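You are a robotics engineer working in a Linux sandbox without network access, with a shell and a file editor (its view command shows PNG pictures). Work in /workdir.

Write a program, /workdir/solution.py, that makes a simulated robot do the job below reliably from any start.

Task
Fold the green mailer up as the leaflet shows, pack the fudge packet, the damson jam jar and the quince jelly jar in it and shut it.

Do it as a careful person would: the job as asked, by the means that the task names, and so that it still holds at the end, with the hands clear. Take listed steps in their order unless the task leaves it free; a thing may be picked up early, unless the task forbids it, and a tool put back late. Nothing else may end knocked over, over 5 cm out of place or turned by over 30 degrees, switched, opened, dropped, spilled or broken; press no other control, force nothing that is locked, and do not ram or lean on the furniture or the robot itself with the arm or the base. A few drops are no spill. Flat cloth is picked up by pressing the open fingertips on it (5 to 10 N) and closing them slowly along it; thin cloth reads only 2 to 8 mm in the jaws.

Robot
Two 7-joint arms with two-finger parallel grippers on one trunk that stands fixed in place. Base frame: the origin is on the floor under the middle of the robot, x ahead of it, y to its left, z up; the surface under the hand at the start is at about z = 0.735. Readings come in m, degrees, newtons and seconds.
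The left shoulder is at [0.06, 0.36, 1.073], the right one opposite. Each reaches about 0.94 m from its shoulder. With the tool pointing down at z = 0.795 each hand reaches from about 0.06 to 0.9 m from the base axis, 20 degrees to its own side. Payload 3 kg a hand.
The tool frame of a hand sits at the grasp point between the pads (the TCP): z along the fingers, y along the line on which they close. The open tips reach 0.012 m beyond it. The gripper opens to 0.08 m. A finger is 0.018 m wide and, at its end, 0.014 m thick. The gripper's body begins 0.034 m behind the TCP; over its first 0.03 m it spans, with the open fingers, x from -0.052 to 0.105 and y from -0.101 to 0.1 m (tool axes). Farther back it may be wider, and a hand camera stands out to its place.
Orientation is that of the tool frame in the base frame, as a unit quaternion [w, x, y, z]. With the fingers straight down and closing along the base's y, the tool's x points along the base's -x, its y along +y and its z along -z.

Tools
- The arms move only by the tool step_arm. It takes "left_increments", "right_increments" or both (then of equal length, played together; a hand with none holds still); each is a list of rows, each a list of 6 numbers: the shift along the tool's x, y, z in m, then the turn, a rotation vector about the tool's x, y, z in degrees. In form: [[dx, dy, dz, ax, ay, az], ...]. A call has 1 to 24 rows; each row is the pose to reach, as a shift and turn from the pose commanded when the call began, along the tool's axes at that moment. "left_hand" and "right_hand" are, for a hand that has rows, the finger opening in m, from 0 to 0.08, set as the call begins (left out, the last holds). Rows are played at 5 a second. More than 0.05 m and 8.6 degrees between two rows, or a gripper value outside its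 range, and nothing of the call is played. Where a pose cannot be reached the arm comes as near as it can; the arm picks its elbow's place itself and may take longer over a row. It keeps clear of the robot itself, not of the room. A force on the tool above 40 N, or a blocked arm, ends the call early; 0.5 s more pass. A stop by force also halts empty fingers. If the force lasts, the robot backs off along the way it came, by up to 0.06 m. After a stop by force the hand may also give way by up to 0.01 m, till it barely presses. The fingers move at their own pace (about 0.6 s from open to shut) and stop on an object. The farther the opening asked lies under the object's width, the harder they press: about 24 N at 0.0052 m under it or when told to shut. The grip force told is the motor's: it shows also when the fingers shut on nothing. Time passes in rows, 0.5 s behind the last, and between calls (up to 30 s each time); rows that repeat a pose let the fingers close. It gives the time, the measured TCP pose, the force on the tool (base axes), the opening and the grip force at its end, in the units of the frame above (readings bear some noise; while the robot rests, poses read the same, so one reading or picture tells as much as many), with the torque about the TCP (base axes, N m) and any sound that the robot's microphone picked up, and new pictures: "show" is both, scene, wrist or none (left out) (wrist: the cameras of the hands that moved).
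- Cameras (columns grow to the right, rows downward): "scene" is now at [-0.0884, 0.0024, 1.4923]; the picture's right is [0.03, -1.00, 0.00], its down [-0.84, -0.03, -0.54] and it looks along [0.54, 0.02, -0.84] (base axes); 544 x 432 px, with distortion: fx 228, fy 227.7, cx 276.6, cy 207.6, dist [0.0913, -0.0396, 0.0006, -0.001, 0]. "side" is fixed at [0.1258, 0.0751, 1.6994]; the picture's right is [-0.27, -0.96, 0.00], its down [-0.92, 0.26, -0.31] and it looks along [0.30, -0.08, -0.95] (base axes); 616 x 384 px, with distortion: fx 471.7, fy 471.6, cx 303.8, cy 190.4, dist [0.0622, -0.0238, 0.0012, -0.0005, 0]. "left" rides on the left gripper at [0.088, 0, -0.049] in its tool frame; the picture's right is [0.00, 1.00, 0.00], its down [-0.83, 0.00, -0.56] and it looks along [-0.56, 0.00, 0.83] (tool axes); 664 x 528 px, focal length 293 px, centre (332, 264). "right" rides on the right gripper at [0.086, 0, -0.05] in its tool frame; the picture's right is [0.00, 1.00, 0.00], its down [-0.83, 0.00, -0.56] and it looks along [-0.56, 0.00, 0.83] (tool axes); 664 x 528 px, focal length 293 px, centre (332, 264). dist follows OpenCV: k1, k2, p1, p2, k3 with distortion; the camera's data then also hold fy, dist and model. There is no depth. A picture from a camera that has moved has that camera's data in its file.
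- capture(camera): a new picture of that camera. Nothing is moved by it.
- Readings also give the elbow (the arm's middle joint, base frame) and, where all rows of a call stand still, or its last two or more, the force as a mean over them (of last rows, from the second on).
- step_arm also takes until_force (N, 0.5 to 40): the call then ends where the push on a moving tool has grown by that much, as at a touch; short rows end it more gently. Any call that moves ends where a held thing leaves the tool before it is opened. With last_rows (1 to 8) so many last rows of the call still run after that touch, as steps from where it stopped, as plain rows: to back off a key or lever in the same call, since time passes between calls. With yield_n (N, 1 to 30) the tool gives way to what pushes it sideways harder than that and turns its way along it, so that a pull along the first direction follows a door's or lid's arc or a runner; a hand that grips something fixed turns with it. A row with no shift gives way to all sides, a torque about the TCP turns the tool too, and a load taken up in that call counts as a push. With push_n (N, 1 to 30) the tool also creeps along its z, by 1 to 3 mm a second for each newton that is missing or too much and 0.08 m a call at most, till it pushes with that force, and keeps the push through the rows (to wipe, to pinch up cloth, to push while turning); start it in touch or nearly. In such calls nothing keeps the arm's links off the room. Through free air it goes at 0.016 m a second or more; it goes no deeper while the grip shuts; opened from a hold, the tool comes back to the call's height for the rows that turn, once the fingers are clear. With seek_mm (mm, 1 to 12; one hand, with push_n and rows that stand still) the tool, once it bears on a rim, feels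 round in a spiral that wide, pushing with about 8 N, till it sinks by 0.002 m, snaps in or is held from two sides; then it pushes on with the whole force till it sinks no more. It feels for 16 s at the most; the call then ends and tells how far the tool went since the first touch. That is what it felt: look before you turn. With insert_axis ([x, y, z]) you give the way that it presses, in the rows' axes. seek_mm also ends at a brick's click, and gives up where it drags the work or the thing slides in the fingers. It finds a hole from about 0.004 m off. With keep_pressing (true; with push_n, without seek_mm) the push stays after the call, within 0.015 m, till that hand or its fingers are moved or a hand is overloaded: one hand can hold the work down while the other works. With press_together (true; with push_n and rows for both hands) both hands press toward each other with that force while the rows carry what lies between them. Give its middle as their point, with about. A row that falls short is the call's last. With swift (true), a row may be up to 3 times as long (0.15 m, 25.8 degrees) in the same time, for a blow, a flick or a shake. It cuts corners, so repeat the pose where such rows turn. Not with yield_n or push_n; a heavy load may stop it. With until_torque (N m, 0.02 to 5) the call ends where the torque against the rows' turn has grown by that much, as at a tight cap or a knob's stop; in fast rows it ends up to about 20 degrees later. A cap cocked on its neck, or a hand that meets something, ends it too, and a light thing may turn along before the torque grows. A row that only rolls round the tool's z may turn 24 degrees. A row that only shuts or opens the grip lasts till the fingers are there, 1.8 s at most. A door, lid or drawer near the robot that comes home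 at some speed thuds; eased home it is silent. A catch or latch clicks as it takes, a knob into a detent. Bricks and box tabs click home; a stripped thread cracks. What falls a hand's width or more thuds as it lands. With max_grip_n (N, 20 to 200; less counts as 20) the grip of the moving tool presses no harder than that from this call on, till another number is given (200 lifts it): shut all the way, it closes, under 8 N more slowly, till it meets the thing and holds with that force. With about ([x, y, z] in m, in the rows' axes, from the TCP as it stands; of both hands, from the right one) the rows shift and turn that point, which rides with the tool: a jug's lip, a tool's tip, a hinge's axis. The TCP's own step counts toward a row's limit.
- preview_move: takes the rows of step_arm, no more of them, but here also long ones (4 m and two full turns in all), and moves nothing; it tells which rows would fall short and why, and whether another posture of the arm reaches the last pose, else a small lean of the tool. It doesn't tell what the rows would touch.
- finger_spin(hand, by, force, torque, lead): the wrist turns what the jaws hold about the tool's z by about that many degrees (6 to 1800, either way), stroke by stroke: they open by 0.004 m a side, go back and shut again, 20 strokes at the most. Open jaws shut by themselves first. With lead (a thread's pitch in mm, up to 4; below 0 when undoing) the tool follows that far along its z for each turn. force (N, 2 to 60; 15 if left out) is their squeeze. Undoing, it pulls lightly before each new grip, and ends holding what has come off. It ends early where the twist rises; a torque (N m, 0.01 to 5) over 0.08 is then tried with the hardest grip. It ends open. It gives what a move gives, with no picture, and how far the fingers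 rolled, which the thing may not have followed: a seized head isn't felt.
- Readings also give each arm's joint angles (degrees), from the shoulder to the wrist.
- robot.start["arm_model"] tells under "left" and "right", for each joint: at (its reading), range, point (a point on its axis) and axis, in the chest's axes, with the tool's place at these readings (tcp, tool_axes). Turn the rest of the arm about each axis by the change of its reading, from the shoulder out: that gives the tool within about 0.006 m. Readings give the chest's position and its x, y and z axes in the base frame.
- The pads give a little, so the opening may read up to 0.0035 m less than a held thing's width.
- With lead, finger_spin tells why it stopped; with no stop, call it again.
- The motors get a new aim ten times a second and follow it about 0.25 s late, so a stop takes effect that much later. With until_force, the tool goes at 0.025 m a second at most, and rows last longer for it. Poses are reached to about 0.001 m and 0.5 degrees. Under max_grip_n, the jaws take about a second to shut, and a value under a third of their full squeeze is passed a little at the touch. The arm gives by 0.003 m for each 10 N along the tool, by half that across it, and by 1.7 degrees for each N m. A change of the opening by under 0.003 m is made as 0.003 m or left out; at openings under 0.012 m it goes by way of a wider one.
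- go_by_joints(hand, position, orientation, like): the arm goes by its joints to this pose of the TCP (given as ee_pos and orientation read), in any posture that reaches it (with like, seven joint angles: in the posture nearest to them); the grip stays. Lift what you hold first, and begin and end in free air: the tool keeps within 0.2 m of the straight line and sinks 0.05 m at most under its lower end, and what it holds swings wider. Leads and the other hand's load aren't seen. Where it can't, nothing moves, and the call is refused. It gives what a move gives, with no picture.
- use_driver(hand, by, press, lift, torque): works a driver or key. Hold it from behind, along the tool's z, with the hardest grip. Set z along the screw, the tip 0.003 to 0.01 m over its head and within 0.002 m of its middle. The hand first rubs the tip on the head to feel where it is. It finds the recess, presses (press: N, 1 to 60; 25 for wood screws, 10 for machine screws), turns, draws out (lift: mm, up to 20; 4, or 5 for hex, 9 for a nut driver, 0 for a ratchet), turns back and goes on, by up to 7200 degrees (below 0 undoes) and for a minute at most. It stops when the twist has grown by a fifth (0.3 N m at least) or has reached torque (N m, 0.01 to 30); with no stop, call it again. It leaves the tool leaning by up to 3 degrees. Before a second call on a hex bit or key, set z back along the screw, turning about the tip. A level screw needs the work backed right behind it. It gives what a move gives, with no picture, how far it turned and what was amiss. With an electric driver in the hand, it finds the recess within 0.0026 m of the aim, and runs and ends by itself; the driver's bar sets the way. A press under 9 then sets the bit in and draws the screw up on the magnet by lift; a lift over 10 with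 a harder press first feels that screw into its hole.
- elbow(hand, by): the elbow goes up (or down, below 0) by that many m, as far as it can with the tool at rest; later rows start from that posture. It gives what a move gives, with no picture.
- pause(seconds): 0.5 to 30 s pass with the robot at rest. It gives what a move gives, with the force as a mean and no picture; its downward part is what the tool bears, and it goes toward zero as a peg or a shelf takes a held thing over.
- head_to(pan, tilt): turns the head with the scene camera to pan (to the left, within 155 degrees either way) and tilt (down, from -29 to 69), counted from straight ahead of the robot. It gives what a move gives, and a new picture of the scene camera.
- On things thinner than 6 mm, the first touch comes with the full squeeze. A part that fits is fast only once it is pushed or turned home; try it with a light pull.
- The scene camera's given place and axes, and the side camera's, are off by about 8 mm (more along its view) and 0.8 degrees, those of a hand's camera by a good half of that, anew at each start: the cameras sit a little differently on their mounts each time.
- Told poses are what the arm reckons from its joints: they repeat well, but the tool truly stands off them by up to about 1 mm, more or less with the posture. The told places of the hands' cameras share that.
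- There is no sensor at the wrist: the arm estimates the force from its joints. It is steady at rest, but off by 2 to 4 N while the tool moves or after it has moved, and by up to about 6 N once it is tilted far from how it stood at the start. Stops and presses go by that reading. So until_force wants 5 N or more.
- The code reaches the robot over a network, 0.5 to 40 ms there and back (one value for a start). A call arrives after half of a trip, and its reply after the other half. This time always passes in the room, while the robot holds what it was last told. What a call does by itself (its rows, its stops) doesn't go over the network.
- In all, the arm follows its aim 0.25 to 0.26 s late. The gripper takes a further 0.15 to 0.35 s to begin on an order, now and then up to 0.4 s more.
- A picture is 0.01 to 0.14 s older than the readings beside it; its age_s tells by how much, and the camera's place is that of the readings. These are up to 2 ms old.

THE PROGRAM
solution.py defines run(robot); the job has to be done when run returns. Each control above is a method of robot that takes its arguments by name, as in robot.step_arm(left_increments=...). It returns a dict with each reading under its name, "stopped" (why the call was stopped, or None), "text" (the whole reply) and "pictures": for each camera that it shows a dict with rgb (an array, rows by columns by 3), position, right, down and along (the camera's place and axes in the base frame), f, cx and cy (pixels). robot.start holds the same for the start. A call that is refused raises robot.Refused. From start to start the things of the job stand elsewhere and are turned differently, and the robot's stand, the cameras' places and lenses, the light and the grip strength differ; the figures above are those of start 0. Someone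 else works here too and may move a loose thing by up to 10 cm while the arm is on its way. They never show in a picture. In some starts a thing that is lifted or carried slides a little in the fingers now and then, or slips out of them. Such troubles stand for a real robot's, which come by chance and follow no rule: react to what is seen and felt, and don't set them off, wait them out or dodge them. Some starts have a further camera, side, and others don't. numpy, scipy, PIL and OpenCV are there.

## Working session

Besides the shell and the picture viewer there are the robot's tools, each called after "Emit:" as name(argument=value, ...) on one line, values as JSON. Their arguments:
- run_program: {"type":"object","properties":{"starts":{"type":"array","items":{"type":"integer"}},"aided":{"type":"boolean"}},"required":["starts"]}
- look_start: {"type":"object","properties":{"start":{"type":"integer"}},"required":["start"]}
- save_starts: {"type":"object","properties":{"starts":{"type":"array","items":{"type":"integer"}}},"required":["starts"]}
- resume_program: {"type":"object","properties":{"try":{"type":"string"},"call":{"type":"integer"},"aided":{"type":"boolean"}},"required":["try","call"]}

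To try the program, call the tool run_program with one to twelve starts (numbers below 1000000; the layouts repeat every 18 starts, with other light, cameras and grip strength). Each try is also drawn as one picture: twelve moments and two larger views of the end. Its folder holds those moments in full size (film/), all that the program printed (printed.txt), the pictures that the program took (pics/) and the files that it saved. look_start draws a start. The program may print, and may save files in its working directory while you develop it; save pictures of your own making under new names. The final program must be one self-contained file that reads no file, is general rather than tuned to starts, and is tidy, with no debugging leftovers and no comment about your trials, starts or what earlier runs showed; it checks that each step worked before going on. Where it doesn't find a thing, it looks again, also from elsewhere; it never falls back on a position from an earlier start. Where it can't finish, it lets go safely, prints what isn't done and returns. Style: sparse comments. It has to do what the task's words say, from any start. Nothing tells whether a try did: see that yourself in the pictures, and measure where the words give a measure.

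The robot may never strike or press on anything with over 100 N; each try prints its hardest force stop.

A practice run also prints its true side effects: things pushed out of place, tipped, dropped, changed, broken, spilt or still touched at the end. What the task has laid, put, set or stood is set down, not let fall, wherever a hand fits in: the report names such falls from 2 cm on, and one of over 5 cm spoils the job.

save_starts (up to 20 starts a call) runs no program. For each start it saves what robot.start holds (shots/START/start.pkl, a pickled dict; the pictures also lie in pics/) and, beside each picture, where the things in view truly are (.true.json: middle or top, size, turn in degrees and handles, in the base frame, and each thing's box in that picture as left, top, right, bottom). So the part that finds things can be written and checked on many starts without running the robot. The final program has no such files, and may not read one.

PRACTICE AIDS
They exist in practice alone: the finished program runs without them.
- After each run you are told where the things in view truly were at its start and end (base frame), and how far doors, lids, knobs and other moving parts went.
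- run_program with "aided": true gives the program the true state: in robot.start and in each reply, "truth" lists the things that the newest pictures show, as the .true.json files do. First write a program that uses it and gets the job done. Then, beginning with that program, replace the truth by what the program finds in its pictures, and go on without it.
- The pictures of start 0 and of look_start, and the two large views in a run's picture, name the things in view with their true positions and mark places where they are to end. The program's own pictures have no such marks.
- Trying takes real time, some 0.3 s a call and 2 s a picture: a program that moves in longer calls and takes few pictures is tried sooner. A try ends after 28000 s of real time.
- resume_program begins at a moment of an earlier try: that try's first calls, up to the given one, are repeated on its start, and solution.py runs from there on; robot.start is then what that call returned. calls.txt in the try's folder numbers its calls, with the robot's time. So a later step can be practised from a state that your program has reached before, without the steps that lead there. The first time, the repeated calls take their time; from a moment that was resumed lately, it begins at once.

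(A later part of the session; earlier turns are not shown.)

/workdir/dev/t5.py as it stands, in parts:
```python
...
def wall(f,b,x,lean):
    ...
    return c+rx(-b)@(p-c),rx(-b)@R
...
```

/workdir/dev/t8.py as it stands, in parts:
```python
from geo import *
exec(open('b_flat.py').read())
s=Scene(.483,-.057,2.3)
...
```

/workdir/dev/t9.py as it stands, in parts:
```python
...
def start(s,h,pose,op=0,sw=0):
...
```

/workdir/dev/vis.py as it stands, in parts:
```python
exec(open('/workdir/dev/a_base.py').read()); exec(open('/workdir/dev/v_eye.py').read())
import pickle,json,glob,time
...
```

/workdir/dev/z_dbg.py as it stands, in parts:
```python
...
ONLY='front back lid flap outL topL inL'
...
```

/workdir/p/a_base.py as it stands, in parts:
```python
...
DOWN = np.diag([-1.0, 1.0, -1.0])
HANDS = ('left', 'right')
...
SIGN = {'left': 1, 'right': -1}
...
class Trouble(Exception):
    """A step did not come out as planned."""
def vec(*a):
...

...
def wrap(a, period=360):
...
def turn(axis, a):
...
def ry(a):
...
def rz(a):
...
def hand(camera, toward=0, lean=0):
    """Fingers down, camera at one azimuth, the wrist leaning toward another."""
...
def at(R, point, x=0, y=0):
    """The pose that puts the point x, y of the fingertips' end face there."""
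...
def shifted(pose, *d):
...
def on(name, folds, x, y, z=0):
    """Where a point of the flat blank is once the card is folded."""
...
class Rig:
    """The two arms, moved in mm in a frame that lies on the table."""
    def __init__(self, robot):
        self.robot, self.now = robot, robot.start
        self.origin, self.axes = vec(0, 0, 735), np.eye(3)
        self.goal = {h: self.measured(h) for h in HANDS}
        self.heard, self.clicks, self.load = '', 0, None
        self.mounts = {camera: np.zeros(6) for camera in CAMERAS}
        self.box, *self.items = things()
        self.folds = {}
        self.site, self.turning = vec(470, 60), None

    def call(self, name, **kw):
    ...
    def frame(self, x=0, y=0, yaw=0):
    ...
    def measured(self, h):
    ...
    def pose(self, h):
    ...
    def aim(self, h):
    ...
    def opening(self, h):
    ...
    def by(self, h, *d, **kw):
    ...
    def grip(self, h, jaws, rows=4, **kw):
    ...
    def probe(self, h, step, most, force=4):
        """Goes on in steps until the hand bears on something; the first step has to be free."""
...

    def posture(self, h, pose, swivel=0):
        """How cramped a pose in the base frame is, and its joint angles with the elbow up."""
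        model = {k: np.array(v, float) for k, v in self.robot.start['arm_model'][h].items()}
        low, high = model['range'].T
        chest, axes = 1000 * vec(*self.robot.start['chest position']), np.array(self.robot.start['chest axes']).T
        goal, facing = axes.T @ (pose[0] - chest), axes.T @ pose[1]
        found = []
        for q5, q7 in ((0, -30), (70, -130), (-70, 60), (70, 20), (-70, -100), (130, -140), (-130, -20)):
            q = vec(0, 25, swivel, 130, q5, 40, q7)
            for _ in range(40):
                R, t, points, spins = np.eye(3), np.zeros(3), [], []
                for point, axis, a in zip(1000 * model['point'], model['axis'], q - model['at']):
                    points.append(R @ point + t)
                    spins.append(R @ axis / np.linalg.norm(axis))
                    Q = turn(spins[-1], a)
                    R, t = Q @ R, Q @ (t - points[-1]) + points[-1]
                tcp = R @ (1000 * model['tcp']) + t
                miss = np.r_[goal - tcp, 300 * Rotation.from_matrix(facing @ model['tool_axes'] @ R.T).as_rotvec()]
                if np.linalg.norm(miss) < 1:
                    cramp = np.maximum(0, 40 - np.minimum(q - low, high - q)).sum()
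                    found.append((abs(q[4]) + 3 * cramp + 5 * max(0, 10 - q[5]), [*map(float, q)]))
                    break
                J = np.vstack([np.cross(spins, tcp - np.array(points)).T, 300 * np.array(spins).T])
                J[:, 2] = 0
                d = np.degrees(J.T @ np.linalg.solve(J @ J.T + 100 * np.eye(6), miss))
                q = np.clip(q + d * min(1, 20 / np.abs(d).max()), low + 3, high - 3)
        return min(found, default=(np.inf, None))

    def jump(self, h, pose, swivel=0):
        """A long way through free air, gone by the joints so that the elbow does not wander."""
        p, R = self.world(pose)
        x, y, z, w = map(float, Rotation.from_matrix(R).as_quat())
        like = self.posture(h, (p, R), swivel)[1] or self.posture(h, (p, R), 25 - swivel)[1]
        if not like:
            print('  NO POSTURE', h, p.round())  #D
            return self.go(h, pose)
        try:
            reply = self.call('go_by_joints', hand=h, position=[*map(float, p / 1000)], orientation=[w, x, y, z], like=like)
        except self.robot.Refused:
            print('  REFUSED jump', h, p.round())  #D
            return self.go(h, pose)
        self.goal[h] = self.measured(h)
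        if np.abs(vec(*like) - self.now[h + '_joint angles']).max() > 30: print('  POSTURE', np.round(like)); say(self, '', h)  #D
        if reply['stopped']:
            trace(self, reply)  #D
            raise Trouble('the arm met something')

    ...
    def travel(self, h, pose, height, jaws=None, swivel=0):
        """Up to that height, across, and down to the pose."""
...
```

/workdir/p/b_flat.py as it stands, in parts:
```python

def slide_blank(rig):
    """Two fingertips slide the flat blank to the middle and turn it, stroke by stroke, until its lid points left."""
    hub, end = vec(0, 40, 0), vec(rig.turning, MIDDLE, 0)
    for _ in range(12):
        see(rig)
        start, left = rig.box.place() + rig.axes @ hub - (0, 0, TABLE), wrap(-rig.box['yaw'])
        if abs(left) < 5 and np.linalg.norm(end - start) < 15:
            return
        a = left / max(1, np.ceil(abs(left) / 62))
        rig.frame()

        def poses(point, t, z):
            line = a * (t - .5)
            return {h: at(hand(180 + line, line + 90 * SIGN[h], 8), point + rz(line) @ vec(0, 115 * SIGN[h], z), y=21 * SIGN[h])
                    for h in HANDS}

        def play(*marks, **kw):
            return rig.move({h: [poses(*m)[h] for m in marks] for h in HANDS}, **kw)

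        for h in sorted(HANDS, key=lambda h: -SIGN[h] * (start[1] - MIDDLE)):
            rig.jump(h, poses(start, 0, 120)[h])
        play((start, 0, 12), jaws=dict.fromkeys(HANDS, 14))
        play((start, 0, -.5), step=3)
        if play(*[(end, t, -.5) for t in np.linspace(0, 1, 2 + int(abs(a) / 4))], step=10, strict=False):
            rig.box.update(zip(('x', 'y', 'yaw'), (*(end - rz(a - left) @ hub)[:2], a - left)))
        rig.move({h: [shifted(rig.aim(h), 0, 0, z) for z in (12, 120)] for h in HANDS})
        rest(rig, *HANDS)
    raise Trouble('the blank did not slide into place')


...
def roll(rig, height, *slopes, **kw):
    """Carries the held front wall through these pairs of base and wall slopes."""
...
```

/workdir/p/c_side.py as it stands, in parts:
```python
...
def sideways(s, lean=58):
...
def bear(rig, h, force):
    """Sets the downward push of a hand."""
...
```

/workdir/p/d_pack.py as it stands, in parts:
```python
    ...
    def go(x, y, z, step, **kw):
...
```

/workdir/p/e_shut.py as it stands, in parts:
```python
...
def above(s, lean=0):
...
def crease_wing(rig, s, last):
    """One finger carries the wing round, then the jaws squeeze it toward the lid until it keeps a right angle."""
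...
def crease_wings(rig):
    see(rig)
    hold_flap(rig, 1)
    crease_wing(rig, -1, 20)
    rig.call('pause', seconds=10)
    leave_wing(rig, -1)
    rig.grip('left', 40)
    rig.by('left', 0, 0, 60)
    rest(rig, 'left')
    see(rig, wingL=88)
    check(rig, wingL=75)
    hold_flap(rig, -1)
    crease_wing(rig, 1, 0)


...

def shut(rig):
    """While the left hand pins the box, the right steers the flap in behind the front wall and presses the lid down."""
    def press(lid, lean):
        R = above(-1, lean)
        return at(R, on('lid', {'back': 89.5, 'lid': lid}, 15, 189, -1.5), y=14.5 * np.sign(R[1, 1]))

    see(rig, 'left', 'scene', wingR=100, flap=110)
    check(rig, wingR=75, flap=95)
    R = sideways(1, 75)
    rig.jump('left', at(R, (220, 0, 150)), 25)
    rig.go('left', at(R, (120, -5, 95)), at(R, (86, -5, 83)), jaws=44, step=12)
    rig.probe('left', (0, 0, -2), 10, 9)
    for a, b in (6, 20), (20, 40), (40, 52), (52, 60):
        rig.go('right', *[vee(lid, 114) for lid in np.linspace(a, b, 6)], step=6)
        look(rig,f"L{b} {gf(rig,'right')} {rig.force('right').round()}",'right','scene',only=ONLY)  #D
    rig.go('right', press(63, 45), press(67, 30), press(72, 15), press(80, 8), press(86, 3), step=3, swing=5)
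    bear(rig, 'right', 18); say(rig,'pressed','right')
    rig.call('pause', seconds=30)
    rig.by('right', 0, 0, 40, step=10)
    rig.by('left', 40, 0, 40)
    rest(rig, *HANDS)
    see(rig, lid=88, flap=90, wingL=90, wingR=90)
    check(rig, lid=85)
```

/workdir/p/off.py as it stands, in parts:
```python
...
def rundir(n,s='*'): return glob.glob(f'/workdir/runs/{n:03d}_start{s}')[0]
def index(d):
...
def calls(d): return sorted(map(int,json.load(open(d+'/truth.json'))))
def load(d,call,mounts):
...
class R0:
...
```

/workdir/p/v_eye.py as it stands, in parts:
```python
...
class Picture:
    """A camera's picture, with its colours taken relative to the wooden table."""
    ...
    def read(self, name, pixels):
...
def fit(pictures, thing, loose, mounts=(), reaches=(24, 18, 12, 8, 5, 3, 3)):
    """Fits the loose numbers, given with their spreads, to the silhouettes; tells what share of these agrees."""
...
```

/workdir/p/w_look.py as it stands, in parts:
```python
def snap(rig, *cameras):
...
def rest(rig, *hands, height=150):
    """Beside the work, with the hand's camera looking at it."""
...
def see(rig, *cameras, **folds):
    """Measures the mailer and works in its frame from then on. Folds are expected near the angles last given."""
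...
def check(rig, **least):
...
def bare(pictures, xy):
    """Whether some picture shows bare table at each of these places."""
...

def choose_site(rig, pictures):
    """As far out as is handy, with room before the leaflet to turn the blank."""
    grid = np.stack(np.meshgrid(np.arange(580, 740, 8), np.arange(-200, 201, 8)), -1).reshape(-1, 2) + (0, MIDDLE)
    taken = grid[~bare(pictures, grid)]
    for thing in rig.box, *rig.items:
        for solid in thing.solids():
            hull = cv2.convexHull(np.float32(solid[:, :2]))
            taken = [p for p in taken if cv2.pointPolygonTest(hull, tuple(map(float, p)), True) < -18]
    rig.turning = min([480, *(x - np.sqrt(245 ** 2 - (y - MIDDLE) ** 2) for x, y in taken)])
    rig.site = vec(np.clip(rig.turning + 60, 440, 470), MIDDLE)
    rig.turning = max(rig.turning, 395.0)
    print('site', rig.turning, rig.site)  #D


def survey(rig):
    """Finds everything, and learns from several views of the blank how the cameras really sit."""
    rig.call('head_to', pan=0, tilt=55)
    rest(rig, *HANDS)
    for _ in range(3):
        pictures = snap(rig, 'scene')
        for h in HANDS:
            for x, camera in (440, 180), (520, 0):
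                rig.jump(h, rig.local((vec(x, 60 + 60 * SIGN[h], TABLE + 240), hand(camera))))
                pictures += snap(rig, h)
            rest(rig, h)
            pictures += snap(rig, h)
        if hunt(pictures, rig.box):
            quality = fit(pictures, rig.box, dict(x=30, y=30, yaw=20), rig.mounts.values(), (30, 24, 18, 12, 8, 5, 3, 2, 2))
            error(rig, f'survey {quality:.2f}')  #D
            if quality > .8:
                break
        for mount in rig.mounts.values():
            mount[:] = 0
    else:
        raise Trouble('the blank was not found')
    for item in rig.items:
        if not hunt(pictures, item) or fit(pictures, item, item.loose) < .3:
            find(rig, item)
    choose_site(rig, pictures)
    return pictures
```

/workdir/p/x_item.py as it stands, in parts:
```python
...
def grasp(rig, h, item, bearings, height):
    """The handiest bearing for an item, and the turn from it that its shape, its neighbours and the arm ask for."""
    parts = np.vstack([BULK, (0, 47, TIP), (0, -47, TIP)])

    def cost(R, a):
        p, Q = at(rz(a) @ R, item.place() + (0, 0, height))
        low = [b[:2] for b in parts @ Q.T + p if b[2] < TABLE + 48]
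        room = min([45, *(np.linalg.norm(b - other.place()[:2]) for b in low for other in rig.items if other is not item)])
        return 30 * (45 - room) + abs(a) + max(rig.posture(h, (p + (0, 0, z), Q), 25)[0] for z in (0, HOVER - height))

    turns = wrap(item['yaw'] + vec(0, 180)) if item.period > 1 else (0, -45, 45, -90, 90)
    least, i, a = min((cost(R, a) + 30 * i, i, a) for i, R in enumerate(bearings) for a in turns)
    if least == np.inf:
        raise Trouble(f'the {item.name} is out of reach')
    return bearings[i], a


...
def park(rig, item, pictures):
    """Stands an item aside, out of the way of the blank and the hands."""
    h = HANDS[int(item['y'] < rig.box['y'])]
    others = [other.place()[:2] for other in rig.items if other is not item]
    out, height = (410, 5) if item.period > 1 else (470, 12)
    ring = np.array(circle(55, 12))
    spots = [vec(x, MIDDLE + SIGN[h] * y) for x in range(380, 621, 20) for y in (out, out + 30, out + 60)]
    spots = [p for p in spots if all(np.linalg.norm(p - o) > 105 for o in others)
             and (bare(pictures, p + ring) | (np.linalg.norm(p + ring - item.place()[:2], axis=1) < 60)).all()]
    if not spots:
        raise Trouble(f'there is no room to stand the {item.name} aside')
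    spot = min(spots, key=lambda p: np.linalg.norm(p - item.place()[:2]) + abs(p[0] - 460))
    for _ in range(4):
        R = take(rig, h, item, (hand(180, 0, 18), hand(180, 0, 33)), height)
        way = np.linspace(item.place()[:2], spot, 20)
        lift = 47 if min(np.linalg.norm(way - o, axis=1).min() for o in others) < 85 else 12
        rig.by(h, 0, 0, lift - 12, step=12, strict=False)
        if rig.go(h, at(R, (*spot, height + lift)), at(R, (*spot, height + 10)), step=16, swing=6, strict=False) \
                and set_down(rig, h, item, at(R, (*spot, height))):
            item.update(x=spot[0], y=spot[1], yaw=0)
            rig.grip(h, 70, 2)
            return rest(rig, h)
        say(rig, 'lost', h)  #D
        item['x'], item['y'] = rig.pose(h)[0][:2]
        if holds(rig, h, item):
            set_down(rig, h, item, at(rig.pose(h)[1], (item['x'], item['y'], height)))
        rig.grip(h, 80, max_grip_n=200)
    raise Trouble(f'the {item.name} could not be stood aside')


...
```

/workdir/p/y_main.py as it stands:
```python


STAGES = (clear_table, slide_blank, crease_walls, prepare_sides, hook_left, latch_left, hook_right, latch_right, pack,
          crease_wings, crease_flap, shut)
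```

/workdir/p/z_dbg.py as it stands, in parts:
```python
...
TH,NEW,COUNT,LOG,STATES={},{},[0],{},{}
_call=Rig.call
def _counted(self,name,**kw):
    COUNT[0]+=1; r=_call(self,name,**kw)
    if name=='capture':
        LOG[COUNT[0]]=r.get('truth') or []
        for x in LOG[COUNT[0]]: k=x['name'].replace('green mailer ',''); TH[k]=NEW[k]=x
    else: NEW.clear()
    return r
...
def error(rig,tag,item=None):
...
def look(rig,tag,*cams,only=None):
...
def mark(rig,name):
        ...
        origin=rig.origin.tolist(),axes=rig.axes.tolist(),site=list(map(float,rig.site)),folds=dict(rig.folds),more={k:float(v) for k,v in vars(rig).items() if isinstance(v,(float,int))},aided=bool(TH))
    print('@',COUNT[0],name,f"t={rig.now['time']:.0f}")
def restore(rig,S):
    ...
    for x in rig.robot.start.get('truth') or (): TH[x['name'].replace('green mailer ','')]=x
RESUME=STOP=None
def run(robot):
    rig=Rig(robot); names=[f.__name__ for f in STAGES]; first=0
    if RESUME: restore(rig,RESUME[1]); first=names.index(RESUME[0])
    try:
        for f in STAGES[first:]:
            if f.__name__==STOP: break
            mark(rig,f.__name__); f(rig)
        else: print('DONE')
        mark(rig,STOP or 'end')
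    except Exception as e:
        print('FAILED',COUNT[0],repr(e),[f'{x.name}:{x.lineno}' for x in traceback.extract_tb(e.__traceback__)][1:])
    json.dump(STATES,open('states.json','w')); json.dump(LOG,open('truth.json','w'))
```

View /tmp/o.png

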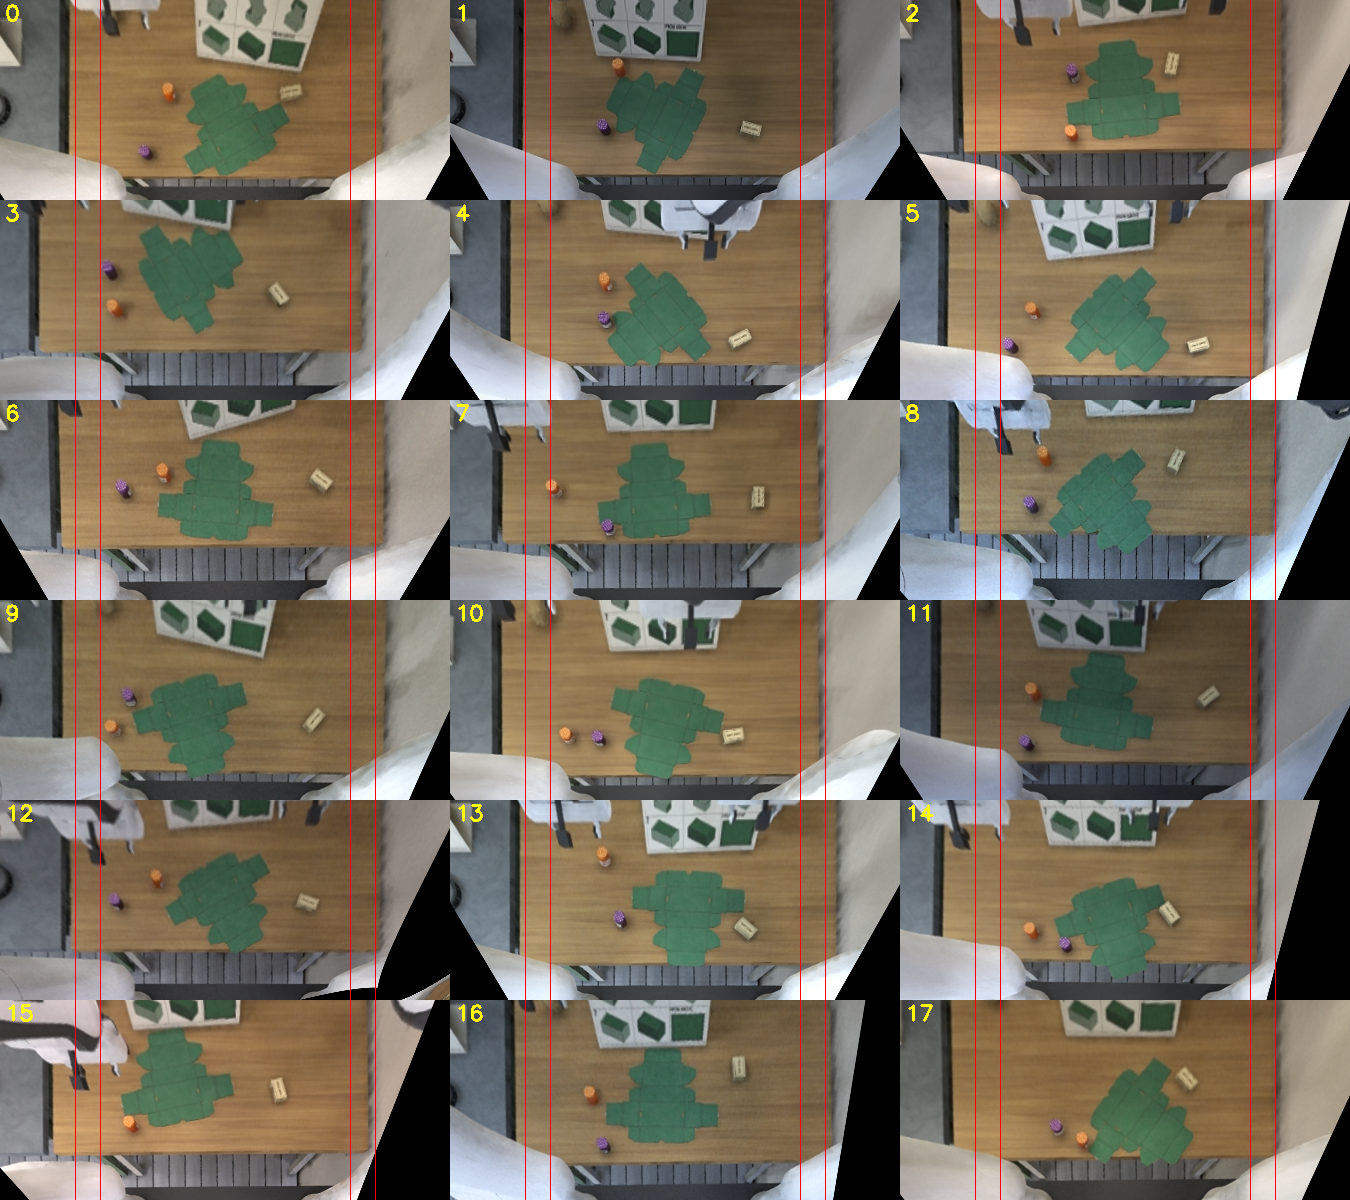

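```bash
cd /workdir/p; python3 - <<'E'
import pickle,numpy as np
exec(open('off.py').read())
d=pickle.load(open('/workdir/shots/3/start.pkl','rb'))
m={k:np.array(v,float) for k,v in d['arm_model']['right'].items()}
print(m['range'].T, d['chest position'])
def fk(q):
    R,t,points,spins=np.eye(3),np.zeros(3),[],[]
    for point,axis,a in zip(1000*m['point'],m['axis'],q-m['at']):
        points.append(R@point+t); spins.append(R@axis/np.linalg.norm(axis)); Q=turn(spins[-1],a); R,t=Q@R,Q@(t-points[-1])+points[-1]
    return np.array(points),np.array(spins)
for q in ([-20,26,13,139,-14,36,-175],[-33,19,24,130,-13,54,-178],[-22,22,14,131,-10,48,-179]):
    P,S=fk(np.array(q,float)); print(P[3:].round(),S[3:6].round(2))
for s in (3,5,14,11,0):
    d=pickle.load(open(f'/workdir/shots/{s}/start.pkl','rb'))
    p=Picture(d['pictures']['scene'],np.zeros(6))
    ys=np.arange(-720,-400,5); G=np.stack(np.meshgrid([450,500,550,600,650],ys),-1)
    print(s,ys[(bare([p],G).sum(1)>=3).argmax()])
E
grep -h "^right_joint\|q=" ../runs/147_start3/printed.txt | head -3; grep -n "go_by_joints" ../runs/147_start3/calls.txt | sed -n 2p | cut -c1-400
```

```text
[[-164.  -99. -164.    6. -164.  -33. -209.]
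 [ 164.   99.  164.  174.  164.  179.  119.]] [0.0001, 0.0, 1.0732]
[[ 264. -415.  249.]
 [ 450. -407.  -97.]
 [ 450. -407.  -97.]
 [ 497. -399. -228.]] [[ 0.14  0.98  0.1 ]
 [ 0.28  0.06 -0.96]
 [-0.09  1.    0.03]]
[[ 224. -427.  274.]
 [ 503. -439.   -3.]
 [ 503. -439.   -3.]
 [ 547. -437. -134.]] [[ 0.18  0.98  0.13]
 [ 0.55  0.01 -0.84]
 [-0.01  1.    0.01]]
[[ 246. -414.  263.]
 [ 498. -426.  -38.]
 [ 498. -426.  -38.]
 [ 544. -425. -169.]] [[ 0.16  0.98  0.09]
 [ 0.47  0.01 -0.88]
 [ 0.    1.    0.01]]
3 -540
5 -550
14 -530
11 -530
0 -625
  l p=[493 103 18] F=[0 1 3] o=14 q=[ 27 30  4 135 21 13  3]
  r p=[467 -86 15] F=[-2 1 2] o=14 q=[ 20 30 12 139  3  7 35]
  l p=[254 15 205] F=[ 1 -2 1] o=50 q=[-26  4 17 146 69 72 32]
3:3 6.0 s go_by_joints
```

```bash
cd /workdir/p; python3 - <<'E'
s=open('a_base.py').read()
a=s.index("    def posture("); b=s.index("    def jump(")
s=s[:a]+'''    def chain(self, h, q):
        """The joints' places and axes, and the tool's pose, at these joint angles."""
        model = self.arms[h]
        R, t, points, spins = self.chest[1], self.chest[0], [], []
        for point, axis, a in zip(1000 * model['point'], model['axis'], q - model['at']):
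            points.append(R @ point + t)
            spins.append(R @ axis / np.linalg.norm(axis))
            Q = turn(spins[-1], a)
            R, t = Q @ R, Q @ (t - points[-1]) + points[-1]
        return np.array(points), np.array(spins), R @ (1000 * model['tcp']) + t, R @ model['tool_axes'].T

    def room(self, h, q):
        """How far the elbow and the forearm stay from the wall at the table's right end."""
        p, spin, _, _ = self.chain(h, q)
        bulges = p[3] + 55 * spin[3], p[3] - 55 * spin[3], p[5] - 80 * spin[5], p[5] - 80 * spin[5] - 150 * spin[4], p[5]
        return min(b[1] for b in bulges) - 55 - self.wall

    def solve(self, h, pose, q):
        low, high = self.arms[h]['range'].T
        for _ in range(40):
            points, spins, tcp, R = self.chain(h, q)
            miss = np.r_[pose[0] - tcp, 300 * Rotation.from_matrix(pose[1] @ R.T).as_rotvec()]
            if np.linalg.norm(miss) < 1:
                cramp = np.maximum(0, 40 - np.minimum(q - low, high - q)).sum()
                return abs(q[4]) + 3 * cramp + 5 * max(0, 10 - q[5]), [*map(float, q)]
            J = np.vstack([np.cross(spins, tcp - points).T, 300 * spins.T])
            J[:, 2] = 0
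            d = np.degrees(J.T @ np.linalg.solve(J @ J.T + 100 * np.eye(6), miss))
            q = np.clip(q + d * min(1, 20 / np.abs(d).max()), low + 3, high - 3)
        return np.inf, []

    def posture(self, h, pose, swivel=0):
        """How cramped a pose in the base frame is, and its joint angles with the elbow up and clear of the wall."""
        found = [(np.inf, [])]
        for other in swivel, 25 - swivel, -30, -60:
            cost, q = min(self.solve(h, pose, vec(0, 25, other, 130, q5, 40, q7)) for q5, q7 in (
                (0, -30), (70, -130), (-70, 60), (70, 20), (-70, -100), (130, -140), (-130, -20)))
            if q:
                lack = max(0, 20 - self.room(h, q))
                found.append((cost + abs(other - swivel) + 20 * lack, q))
                if not lack:
                    break
        return min(found)

'''+s[b:]
s=s.replace("self.posture(h, (p, R), swivel)[1] or self.posture(h, (p, R), 25 - swivel)[1]","self.posture(h, (p, R), swivel)[1]")
s=s.replace("""        self.site, self.turning = vec(470, 60), None
""","""        self.site, self.turning, self.wall = vec(470, 60), None, -np.inf
        self.arms = {h: {k: np.array(v, float) for k, v in self.now['arm_model'][h].items()} for h in HANDS}
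        self.chest = 1000 * vec(*self.now['chest position']), np.array(self.now['chest axes']).T
""")
open('a_base.py','w').write(s)

s=open('w_look.py').read()
s=s.replace("""    rig.call('head_to', pan=0, tilt=55)
    rest(rig, *HANDS)
""","""    rig.call('head_to', pan=0, tilt=55)
    rest(rig, *HANDS)
    find_wall(rig)
""")
s=s.replace("def choose_site(","""def find_wall(rig):
    ys = np.arange(-720, -500, 5)
    table = bare(snap(rig, 'scene'), np.stack(np.meshgrid(np.arange(450, 751, 50), ys), -1)).sum(1) >= 3
    rig.wall = float(min([-510, *ys[table]]))
    print('wall', rig.wall)  #D


def choose_site(""")
open('w_look.py','w').write(s)

s=open('x_item.py').read()
s=s.replace("out, height = (410, 5) if item.period > 1 else (470, 12)","near, out, height = (560, 330, 5) if item.period > 1 else (380, 470, 12)")
s=s.replace("for x in range(380, 621, 20) for y in (out, out + 30, out + 60)]","for x in range(near, 641, 20) for y in (out, out + 30, out + 60)]")
s=s.replace("+ abs(p[0] - 460))","+ abs(p[0] - 460) + 2 * abs(p[1]))")
s=s.replace("turns = wrap(item['yaw'] + vec(0, 180)) if","turns = wrap(item['yaw'] + vec(0, 180)) if")
open('x_item.py','w').write(s)

s=open('b_flat.py').read()
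s=s.replace("""            return {h: at(hand(180 + line, line + 90 * SIGN[h], 8), point + rz(line) @ vec(0, 115 * SIGN[h], z), y=21 * SIGN[h])
                    for h in HANDS}
""","""            return {h: fingertip(SIGN[h], point + rz(line) @ vec(0, 115 * SIGN[h], z), line) for h in HANDS}
""")
s=s.replace("def slide_blank(",'''def fingertip(s, point, line):
    """One corner of a finger on that point. Near the robot the wrist leans away from it, or it would be stretched straight."""
    return at(rz(line) @ ry(np.interp(point[0], (440, 580), (16, 1))) @ hand(180, 90 * s, 8), point, -9, 21 * s)


def slide_blank(''')
open('b_flat.py','w').write(s)

s=open('z_dbg.py').read()
s=s.replace("_call=Rig.call\n","""_call=Rig.call; _print=print; _log=open('log.txt','w'); ROOM=[999,0]
def print(*a): _print(*a,file=_log,flush=True)
""")
s=s.replace("    if name=='capture':\n","    ROOM[:]=min(ROOM,[round(min(999,self.room('right',vec(*self.now['right_joint angles']))-(self.wall<-900)*0)),COUNT[0]])\n    if name=='capture':\n")
s=s.replace("""f"t={rig.now['time']:.0f}")""","""f"t={rig.now['time']:.0f}",'room',ROOM); ROOM[0]=999""")
s=s.replace("else: print('DONE')","else: print('DONE'); _print('DONE')")
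s=s.replace("        print('FAILED',COUNT[0],repr(e),[f'{x.name}:{x.lineno}' for x in traceback.extract_tb(e.__traceback__)][1:])","        for p in print,_print: p('FAILED',COUNT[0],repr(e),[f'{x.name}:{x.lineno}' for x in traceback.extract_tb(e.__traceback__)][1:])")
open('z_dbg.py','w').write(s)
E
cat > t6.py <<'E'
exec(open('/workdir/p/off.py').read()); print=_print
import pickle
class Ro: start=pickle.load(open('/workdir/shots/14/start.pkl','rb'))
rig=Rig(Ro); rig.wall=-530
p,_,t,R=rig.chain('right',vec(*Ro.start['right_joint angles'])); print(t,rig.measured('right')[0],np.abs(R-rig.measured('right')[1]).max())
for q in ([-20,26,13,139,-14,36,-175],[-33,19,24,130,-13,54,-178],[-22,22,14,131,-10,48,-179]): print(rig.room('right',vec(*q)))
def T(tag,pose,sw):
    t=time.time(); c,q=rig.posture('right',pose,sw); print(tag,round(c),np.round(q),round(rig.room('right',q)) if q else None,round(time.time()-t,2))
for site in (470,60),(440,10),(470,10): T('rest',at(hand(90,-90,65),(site[0],site[1]-240,935)),25)
for x,y in (560,-320),(560,-380),(560,-420),(460,-330),(400,-420):
    for n,R in (('pack',hand(0,0,20)),('pack180',hand(180,180,20)),('park',hand(180,0,18))): T(f'{x},{y} {n}',at(R,(x,y,740)),25)
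for x in 380,520: T('find',(vec(x,-360,1015),DOWN),0)
for lean,Y,z in (58,-240,762),(86,-180,850): T('side',at(hand(90,-90,lean),(470,Y,z)),0)
E
python3 t6.py
```

```text
[532.5044769  -58.71214759 978.82481338] [532.5 -59.  978.4] 0.0006553819123189856
-19.929954692242063
-46.26187157794391
-31.826357084370784
rest 117 [-23.   3.  25. 147.  78.  67.  33.] 57 0.03
rest 125 [-31.  -1.  25. 152.  72.  72.  31.] 55 0.03
rest 109 [-31.   3.  25. 147.  71.  70.  33.] 43 0.03
560,-320 pack 52 [   4.   35.    0.  118.    2.   46. -177.] 66 0.05
560,-320 pack180 267 [  7.  33.   0. 144.   9. -17.  -2.] 77 0.04
560,-320 park 27 [  4.  34.   0. 120.   2.  43.   3.] 66 0.03
560,-380 pack 119 [  -2.   35.    0.  119.   -1.   46. -181.] 17 0.08
560,-380 pack180 241 [   7.   35.    0.  124.  121.   -3. -114.] 92 0.05
560,-380 park 82 [ 29.  40. -30. 119.  27.  47. -20.] 50 0.04
560,-420 pack 299 [  24.   41.  -30.  117.   24.   50. -202.] 14 0.15
560,-420 pack180 218 [   3.   34.    0.  126.  114.   -1. -112.] 72 0.05
560,-420 park 156 [ 53.  63. -60. 115.  59.  66. -42.] 55 0.05
460,-330 pack 69 [   4.   25.    0.  139.    2.   36. -178.] 59 0.05
460,-330 pack180 415 [  6.  29.   0. 160.   4. -29.   2.] 62 0.12
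460,-330 park 47 [  4.  25.   0. 140.   2.  33.   2.] 59 0.03
400,-420 pack 308 [  27.   25.  -30.  149.   21.   32. -203.] 16 0.15
400,-420 pack180 304 [  32.   25.  -30.  151.  142.   16. -135.] 117 0.17
400,-420 park 148 [ 27.  24. -30. 150.  23.  29. -25.] 19 0.05
find 87 [ -0. -38.   0. 163.  -0.  55.  -0.] 35 0.01
find 17 [ -0. -11.   0. 140.   0.  51.  -0.] 35 0.01
side 93 [ -3.  29.   0. 138.  79.  60.  14.] 48 0.03
side 96 [ -5.  29.   0. 138.  84.  87.  13.] 41 0.03
```

```bash
cd /workdir/p; cat > t7.py <<'E'
exec(open('/workdir/p/off.py').read()); print=_print
for n,s in (141,0),(142,0),(147,1),(147,2),(147,3):
    d=rundir(n,s); S=json.load(open(d+'/states.json')); k='end' if 'end' in S else 'shut'; r=R0(d,k)
    cs_=calls(d)[-3:]; P=[load(d,c,r.mounts) for c in cs_]; base=dict(r.box); out=[]
    for lid,flap in (90,90),(80,98),(70,80),(58,65):
        r.box.update(base,lid=lid,flap=flap,back=90,front=90,wingL=90,wingR=95)
        q=fit(P,r.box,dict(x=15,y=15,yaw=8,lid=10,back=3,flap=10)); out.append(f"{q:.2f} l{r.box['lid']:.0f} b{r.box['back']:.0f} f{r.box['flap']:.0f}")
    print(n,s,k,[p.cam for p in P],out)
E
python3 t7.py
```

```text
141 0 end ['left', 'right', 'scene'] ['0.68 l90 b90 f90', '0.74 l54 b91 f98', '0.96 l54 b91 f51', '0.96 l54 b91 f51']
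142 0 end ['left', 'right', 'scene'] ['0.87 l81 b90 f92', '0.85 l81 b90 f99', '0.89 l81 b90 f92', '0.87 l80 b91 f81']
147 1 end ['left', 'right', 'scene'] ['0.92 l88 b91 f90', '0.92 l89 b91 f98', '0.92 l86 b90 f86', '0.91 l86 b90 f83']
147 2 end ['left', 'right', 'scene'] ['0.92 l88 b90 f90', '0.92 l85 b90 f98', '0.95 l85 b90 f91', '0.91 l85 b90 f67']
147 3 end ['left', 'right', 'scene'] ['0.92 l88 b91 f90', '0.94 l85 b91 f98', '0.88 l85 b90 f82', '0.76 l85 b91 f66']
```

```bash
cd /workdir/p; python3 - <<'E'
s=open('e_shut.py').read()
a=s.index("def shut(rig)")
s=s[:a]+'''def tuck(rig):
    """While the left hand pins the box, the right steers the flap in behind the front wall. Tells whether the lid went home."""
    def press(lid, lean):
        R = above(-1, lean)
        return at(R, on('lid', {'back': 89.5, 'lid': lid}, 15, 189, -1.5), y=14.5 * np.sign(R[1, 1]))

    R = sideways(1, 75)
    rig.jump('left', at(R, (220, 0, 150)), 25)
    rig.go('left', at(R, (120, -5, 95)), at(R, (86, -5, 83)), jaws=44, step=12)
    rig.probe('left', (0, 0, -2), 10, 9)
    rig.go('right', *[vee(lid, 114) for lid in np.linspace(6, 60, 20)], step=6)
    look(rig,'L60','right','scene',only=ONLY)  #D
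    home = rig.go('right', press(63, 45), press(67, 30), press(72, 15), press(80, 8), press(86, 3), step=3, swing=5, strict=False)
    if home:
        bear(rig, 'right', 18)
        home = rig.pose('right')[0][2] < press(86, 3)[0][2] - 2
        print('pressed', rig.pose('right')[0][2] - press(86, 3)[0][2], home)  #D
    if home:
        rig.call('pause', seconds=30)
    rig.by('right', 0, 0, 70, step=10)
    rig.by('left', 40, 0, 40)
    rest(rig, *HANDS)
    return home


def see_lid(rig):
    """Measures the lid, which is either down or has sprung up again."""
    def guess(lid, flap):
        rig.box.update(lid=lid, flap=flap)
        return fit(pictures, rig.box, dict(x=15, y=15, yaw=8, lid=10, flap=10)), dict(rig.box)

    pictures = snap(rig)
    quality, best = max(guess(90, 90), guess(68, 78), key=lambda g: g[0])
    rig.box.update(best)
    error(rig, f'lid {quality:.2f}')  #D
    if quality < .6:
        raise Trouble('the mailer does not look as it should')
    rig.frame(best['x'], best['y'], best['yaw'])
    return best['lid']


def gather_flap(rig, lid):
    """The jaws come down over the ridge of a lid that sprang up, and fold the flap under again while they open the lid."""
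    rig.travel('right', shifted(vee(lid, 60, 70), 0, 0, 25), 220, 70, 25)
    for lid, flap, jaws in (lid, 62, 70), (25, 62, 70), (20, 80, 54), (12, 98, 40), (6, 112, 29):
        rig.go('right', *[vee(lid, flap, jaws)] * 2, jaws=jaws, step=5, swing=4)


def shut(rig):
    see(rig, 'left', 'scene', wingR=97, flap=110)
    check(rig, wingR=75, flap=95)
    for _ in range(3):
        home, lid = tuck(rig), see_lid(rig)
        if home and lid > 80:
            return
        if lid > 70:
            break
        gather_flap(rig, lid)
    raise Trouble('the lid does not stay down')
'''
s=s.replace("crease_wing(rig, 1, 0)","crease_wing(rig, 1, 10)")
open('e_shut.py','w').write(s)
E
cat > x1.py <<'E'
_tuck=tuck; N=[0]
def tuck(rig):
    N[0]+=1
    if N[0]==1:
        global vee
        v=vee
        vee=lambda lid,flap,jaws=29: v(lid,flap,jaws)
        rig.go('right',v(6,95,44),jaws=44,step=5)
        vee=lambda lid,flap,jaws=29: v(lid,95,44)
        r=_tuck(rig); vee=v; return r
    return _tuck(rig)
E
./mk.py run=147 s=2 from=crease_wings x=x1.py
```

```text
147_start2 445
```

Emit:
resume_program(try="147_start2", call=445, aided=true)

```text
start 2: the program ran to its end; ended at 1106 s after 162 calls; force stops 0; side effects: none; picture: runs/148_start2/film.png
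truly, at the start (base frame, m): green mailer middle [0.464, -0.002, 0.736], turned -85.0 degrees; fudge packet middle [0.624, -0.192, 0.744], turned -12.0 degrees; green mailer inside top [0.468, -0.002, 0.738], turned -85.0 degrees; damson jam jar middle [0.586, 0.19, 0.755], turned -38.0 degrees; quince jelly jar middle [0.36, 0.197, 0.755], turned 64.0 degrees; green mailer left inner wall middle [0.448, 0.188, 0.736], turned to -0.0 degrees (shut 90.0, open 0.0); green mailer left wall top middle [0.451, 0.155, 0.736], turned to -0.0 degrees (shut 90.0, open 0.0); green mailer left outer wall middle [0.454, 0.12, 0.736], turned to -0.0 degrees (shut 90.0, open 0.0); green mailer left back ear middle [0.534, 0.113, 0.736], turned to 0.0 degrees (shut 90.0, open 0.0); green mailer right inner wall middle [0.481, -0.193, 0.736], turned to -0.0 degrees (shut 90.0, open 0.0); green mailer right wall top middle [0.478, -0.159, 0.736], turned to -0.0 degrees (shut 90.0, open 0.0); green mailer left front ear middle [0.376, 0.099, 0.736], turned to -0.0 degrees (shut 90.0, open 0.0); green mailer right outer wall middle [0.475, -0.124, 0.736], turned to -0.0 degrees (shut 90.0, open 0.0); green mailer right back ear middle [0.553, -0.104, 0.736], turned to 0.0 degrees (shut 90.0, open 0.0); green mailer left lid wing middle [0.614, 0.114, 0.736], turned to 0.0 degrees (shut 90.0, open 0.0); green mailer right front ear middle [0.395, -0.118, 0.736], turned to -0.0 degrees (shut 90.0, open 0.0)
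truly, at the end (base frame, m): green mailer middle [0.457, 0.006, 0.736], turned 87.0 degrees; fudge packet middle [0.456, -0.036, 0.747], turned 0.0 degrees; green mailer inside top [0.453, 0.006, 0.738], turned 87.0 degrees; damson jam jar middle [0.438, 0.007, 0.758], turned -39.0 degrees; quince jelly jar middle [0.481, 0.037, 0.758], turned 16.0 degrees; green mailer lid middle [0.448, 0.006, 0.827], turned to 53.5 degrees (shut 90.0, open 0.0); green mailer tuck flap middle [0.513, 0.003, 0.849], turned to 47.9 degrees (shut 90.0, open 0.0); green mailer right lid wing middle [0.464, 0.081, 0.809], turned to 101.5 degrees (shut 90.0, open 0.0); green mailer right wall top middle [0.461, 0.093, 0.799], turned to 92.7 degrees (shut 90.0, open 0.0); green mailer back wall middle [0.409, 0.008, 0.768], turned to 90.9 degrees (shut 90.0, open 0.0); green mailer left lid wing middle [0.457, -0.074, 0.808], turned to 88.6 degrees (shut 90.0, open 0.0); green mailer left wall top middle [0.453, -0.082, 0.8], turned to 89.3 degrees (shut 90.0, open 0.0); green mailer right inner wall middle [0.461, 0.09, 0.769], turned to 86.6 degrees (shut 90.0, open 0.0); green mailer front wall middle [0.506, 0.004, 0.768], turned to 90.6 degrees (shut 90.0, open 0.0); green mailer right back ear middle [0.434, 0.095, 0.766], turned to 89.4 degrees (shut 90.0, open 0.0); green mailer right outer wall middle [0.462, 0.097, 0.768], turned to 89.6 degrees (shut 90.0, open 0.0)
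truly, parts that move: green mailer left inner wall turns from 90 (shut) to 0 (open) degrees: -0 at the start, -0 to 118.3 on the way, 90.1 at the end; green mailer left wall top turns from 90 (shut) to 0 (open) degrees: -0 at the start, -0 to 89.9 on the way, 89.3 at the end; green mailer left outer wall turns from 90 (shut) to 0 (open) degrees: -0 at the start, -0.2 to 111.9 on the way, 89.6 at the end; green mailer left back ear turns from 90 (shut) to 0 (open) degrees: 0 at the start, 0 to 133.5 on the way, 89.4 at the end; green mailer right inner wall turns from 90 (shut) to 0 (open) degrees: -0 at the start, -0 to 112.5 on the way, 86.6 at the end; green mailer right wall top turns from 90 (shut) to 0 (open) degrees: -0 at the start, -0 to 99.1 on the way, 92.7 at the end; green mailer left front ear turns from 90 (shut) to 0 (open) degrees: -0 at the start, -0 to 154.9 on the way, 89.4 at the end; green mailer right outer wall turns from 90 (shut) to 0 (open) degrees: -0 at the start, -0.1 to 113.4 on the way, 89.6 at the end
FAILED 607 Trouble('the lid does not stay down') ['shut:1276']
```

```bash
cd /workdir; cut -c1-260 runs/148*/log.txt | sed 's/fearL.*inL=[0-9?]*//; s/fearR.*inR=[0-9?]*//'
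```

```text
@ 445 crease_wings t=786 room [999, 0]
448 see 0.95 at 469,6,88 err -1.7,1.3,-0.1  bearR=89 outR=90 topR=90 inR=89 back=89? front=89? 
472 see 0.93 at 468,6,88 err -1.8,1.4,0.2 front=89? back=89?  wingL=89 bearR=89 outR=90 topR=90 inR=89 
@ 486 crease_flap t=852 room [999, 0]
@ 495 shut t=868 room [999, 0]
497 see 0.89 at 460,6,88 err -1.9,1.7,-0.0 front=90 back=91 lid=5 flap=105(-3)  wingL=88 bearR=89 outR=90 topR=90 inR=89 wingR=102(-3) 
509 L60 back=91? lid=57 flap=100 wingL=88 wingR=102 |2,-2,0.1 
pressed -3.071990890187095 True
525 lid 0.93 at 456,5,87 err -2.1,-0.7,0.1 front=91? back=92? lid=57? flap=100?(-54)  wingL=89 (+3) wingR=102(-3) 
545 L60 back=91 lid=85 flap=48 wingL=89? wingR=102 |2,1,-0.2 
pressed -2.6719908901872316 True
562 lid 0.92 at 457,6,87 err -1.7,-0.9,0.2 front=92? back=90? lid=85?(-30) flap=48?  wingL=89 (+3) wingR=102(-3) 
582 L60 back=91 lid=85 flap=48 wingL=89? wingR=102 |2,1,0.0 
pressed -2.471990890187186 True
598 lid 0.93 at 457,6,87 err -1.4,-0.9,0.2 front=90? back=91? lid=85?(-30) flap=48?  wingL=89 (+3) wingR=102(-3) 
FAILED 607 Trouble('the lid does not stay down') ['shut:1276']
```

```bash
cd /workdir/p; python3 - <<'E'
s=open('e_shut.py').read()
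a=s.index("def gather_flap")
s=s[:a]+'''def shut(rig):
    see(rig, 'left', 'scene', wingR=100, flap=110)
    check(rig, wingR=75, flap=95)
    if not tuck(rig) or see_lid(rig) < 80:
        raise Trouble('the lid does not stay down')
'''
s=s.replace("crease_wing(rig, 1, 10)","crease_wing(rig, 1, 0)")
open('e_shut.py','w').write(s)
open('y_main.py','w').write('''

def give_up(rig):
    """Sets down what is held, opens both hands and takes them clear."""
    rig.goal = {h: rig.measured(h) for h in HANDS}
    for h in HANDS:
        try:
            if rig.load == h:
                rig.by(h, 0, 0, 20 - rig.aim(h)[0][2], step=5, until_force=9, strict=False)
            rig.grip(h, min(80, rig.opening(h) + 25), strict=False)
            p, R = rig.aim(h)
            rig.go(h, (p - 60 * R[:, 2], R), step=10, strict=False)
            rest(rig, h)
        except (Trouble, rig.robot.Refused) as trouble:
            print(f'The {h} hand could not be taken clear: {trouble}')


STEPS = (('lay the blank ready', (clear_table, slide_blank)),
         ('fold the front and back walls', (crease_walls,)),
         ('fold the ears and side walls', (prepare_sides,)),
         ('lock the side walls', (hook_left, latch_left, hook_right, latch_right)),
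         ('pack the fudge and the jars', (pack,)),
         ('shut the lid', (crease_wings, crease_flap, shut)))


def run(robot):
    rig = Rig(robot)
    for i, (_, stages) in enumerate(STEPS):
        try:
            for stage in stages:
                stage(rig)
        except (Trouble, robot.Refused) as trouble:
            give_up(rig)
            print(f'Stopped: {trouble}. Not done:', '; '.join(name for name, _ in STEPS[i:]))
            return
    print('The mailer is folded, packed and shut.')
''')
s=open('z_dbg.py').read()
s=s.replace("RESUME=STOP=None\n","RESUME=STOP=None\nSTAGES=[f for _,fs in STEPS for f in fs]\n")
open('z_dbg.py','w').write(s)
E
./mk.py; cat > sm.sh <<'E'
#!/bin/bash
# sm.sh RUN : short summary of the logs
for d in /workdir/runs/$1_*; do echo "== $(basename $d) $(grep -h '^wall\|^site' $d/log.txt | cut -c1-40| tr '\n' ' ') room $(grep -o 'room \[[-0-9]*, [0-9]*' $d/log.txt | tr -d '[,' | sort -k2 -n | head -1) rolls $(grep -c ' roll[0-9]' $d/log.txt) shuts $(grep -c ' shut g' $d/log.txt) minq $(grep -o 'see 0\.[0-9]*' $d/log.txt | sort | head -1)"; grep -h 'MSG\|missed\|lost\|unseen\|POSTURE\|REFUSED\|False\|FAILED\|^pressed' $d/log.txt | cut -c1-${2:-170}; done
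E
chmod +x sm.sh
```

```text
(no output)
```

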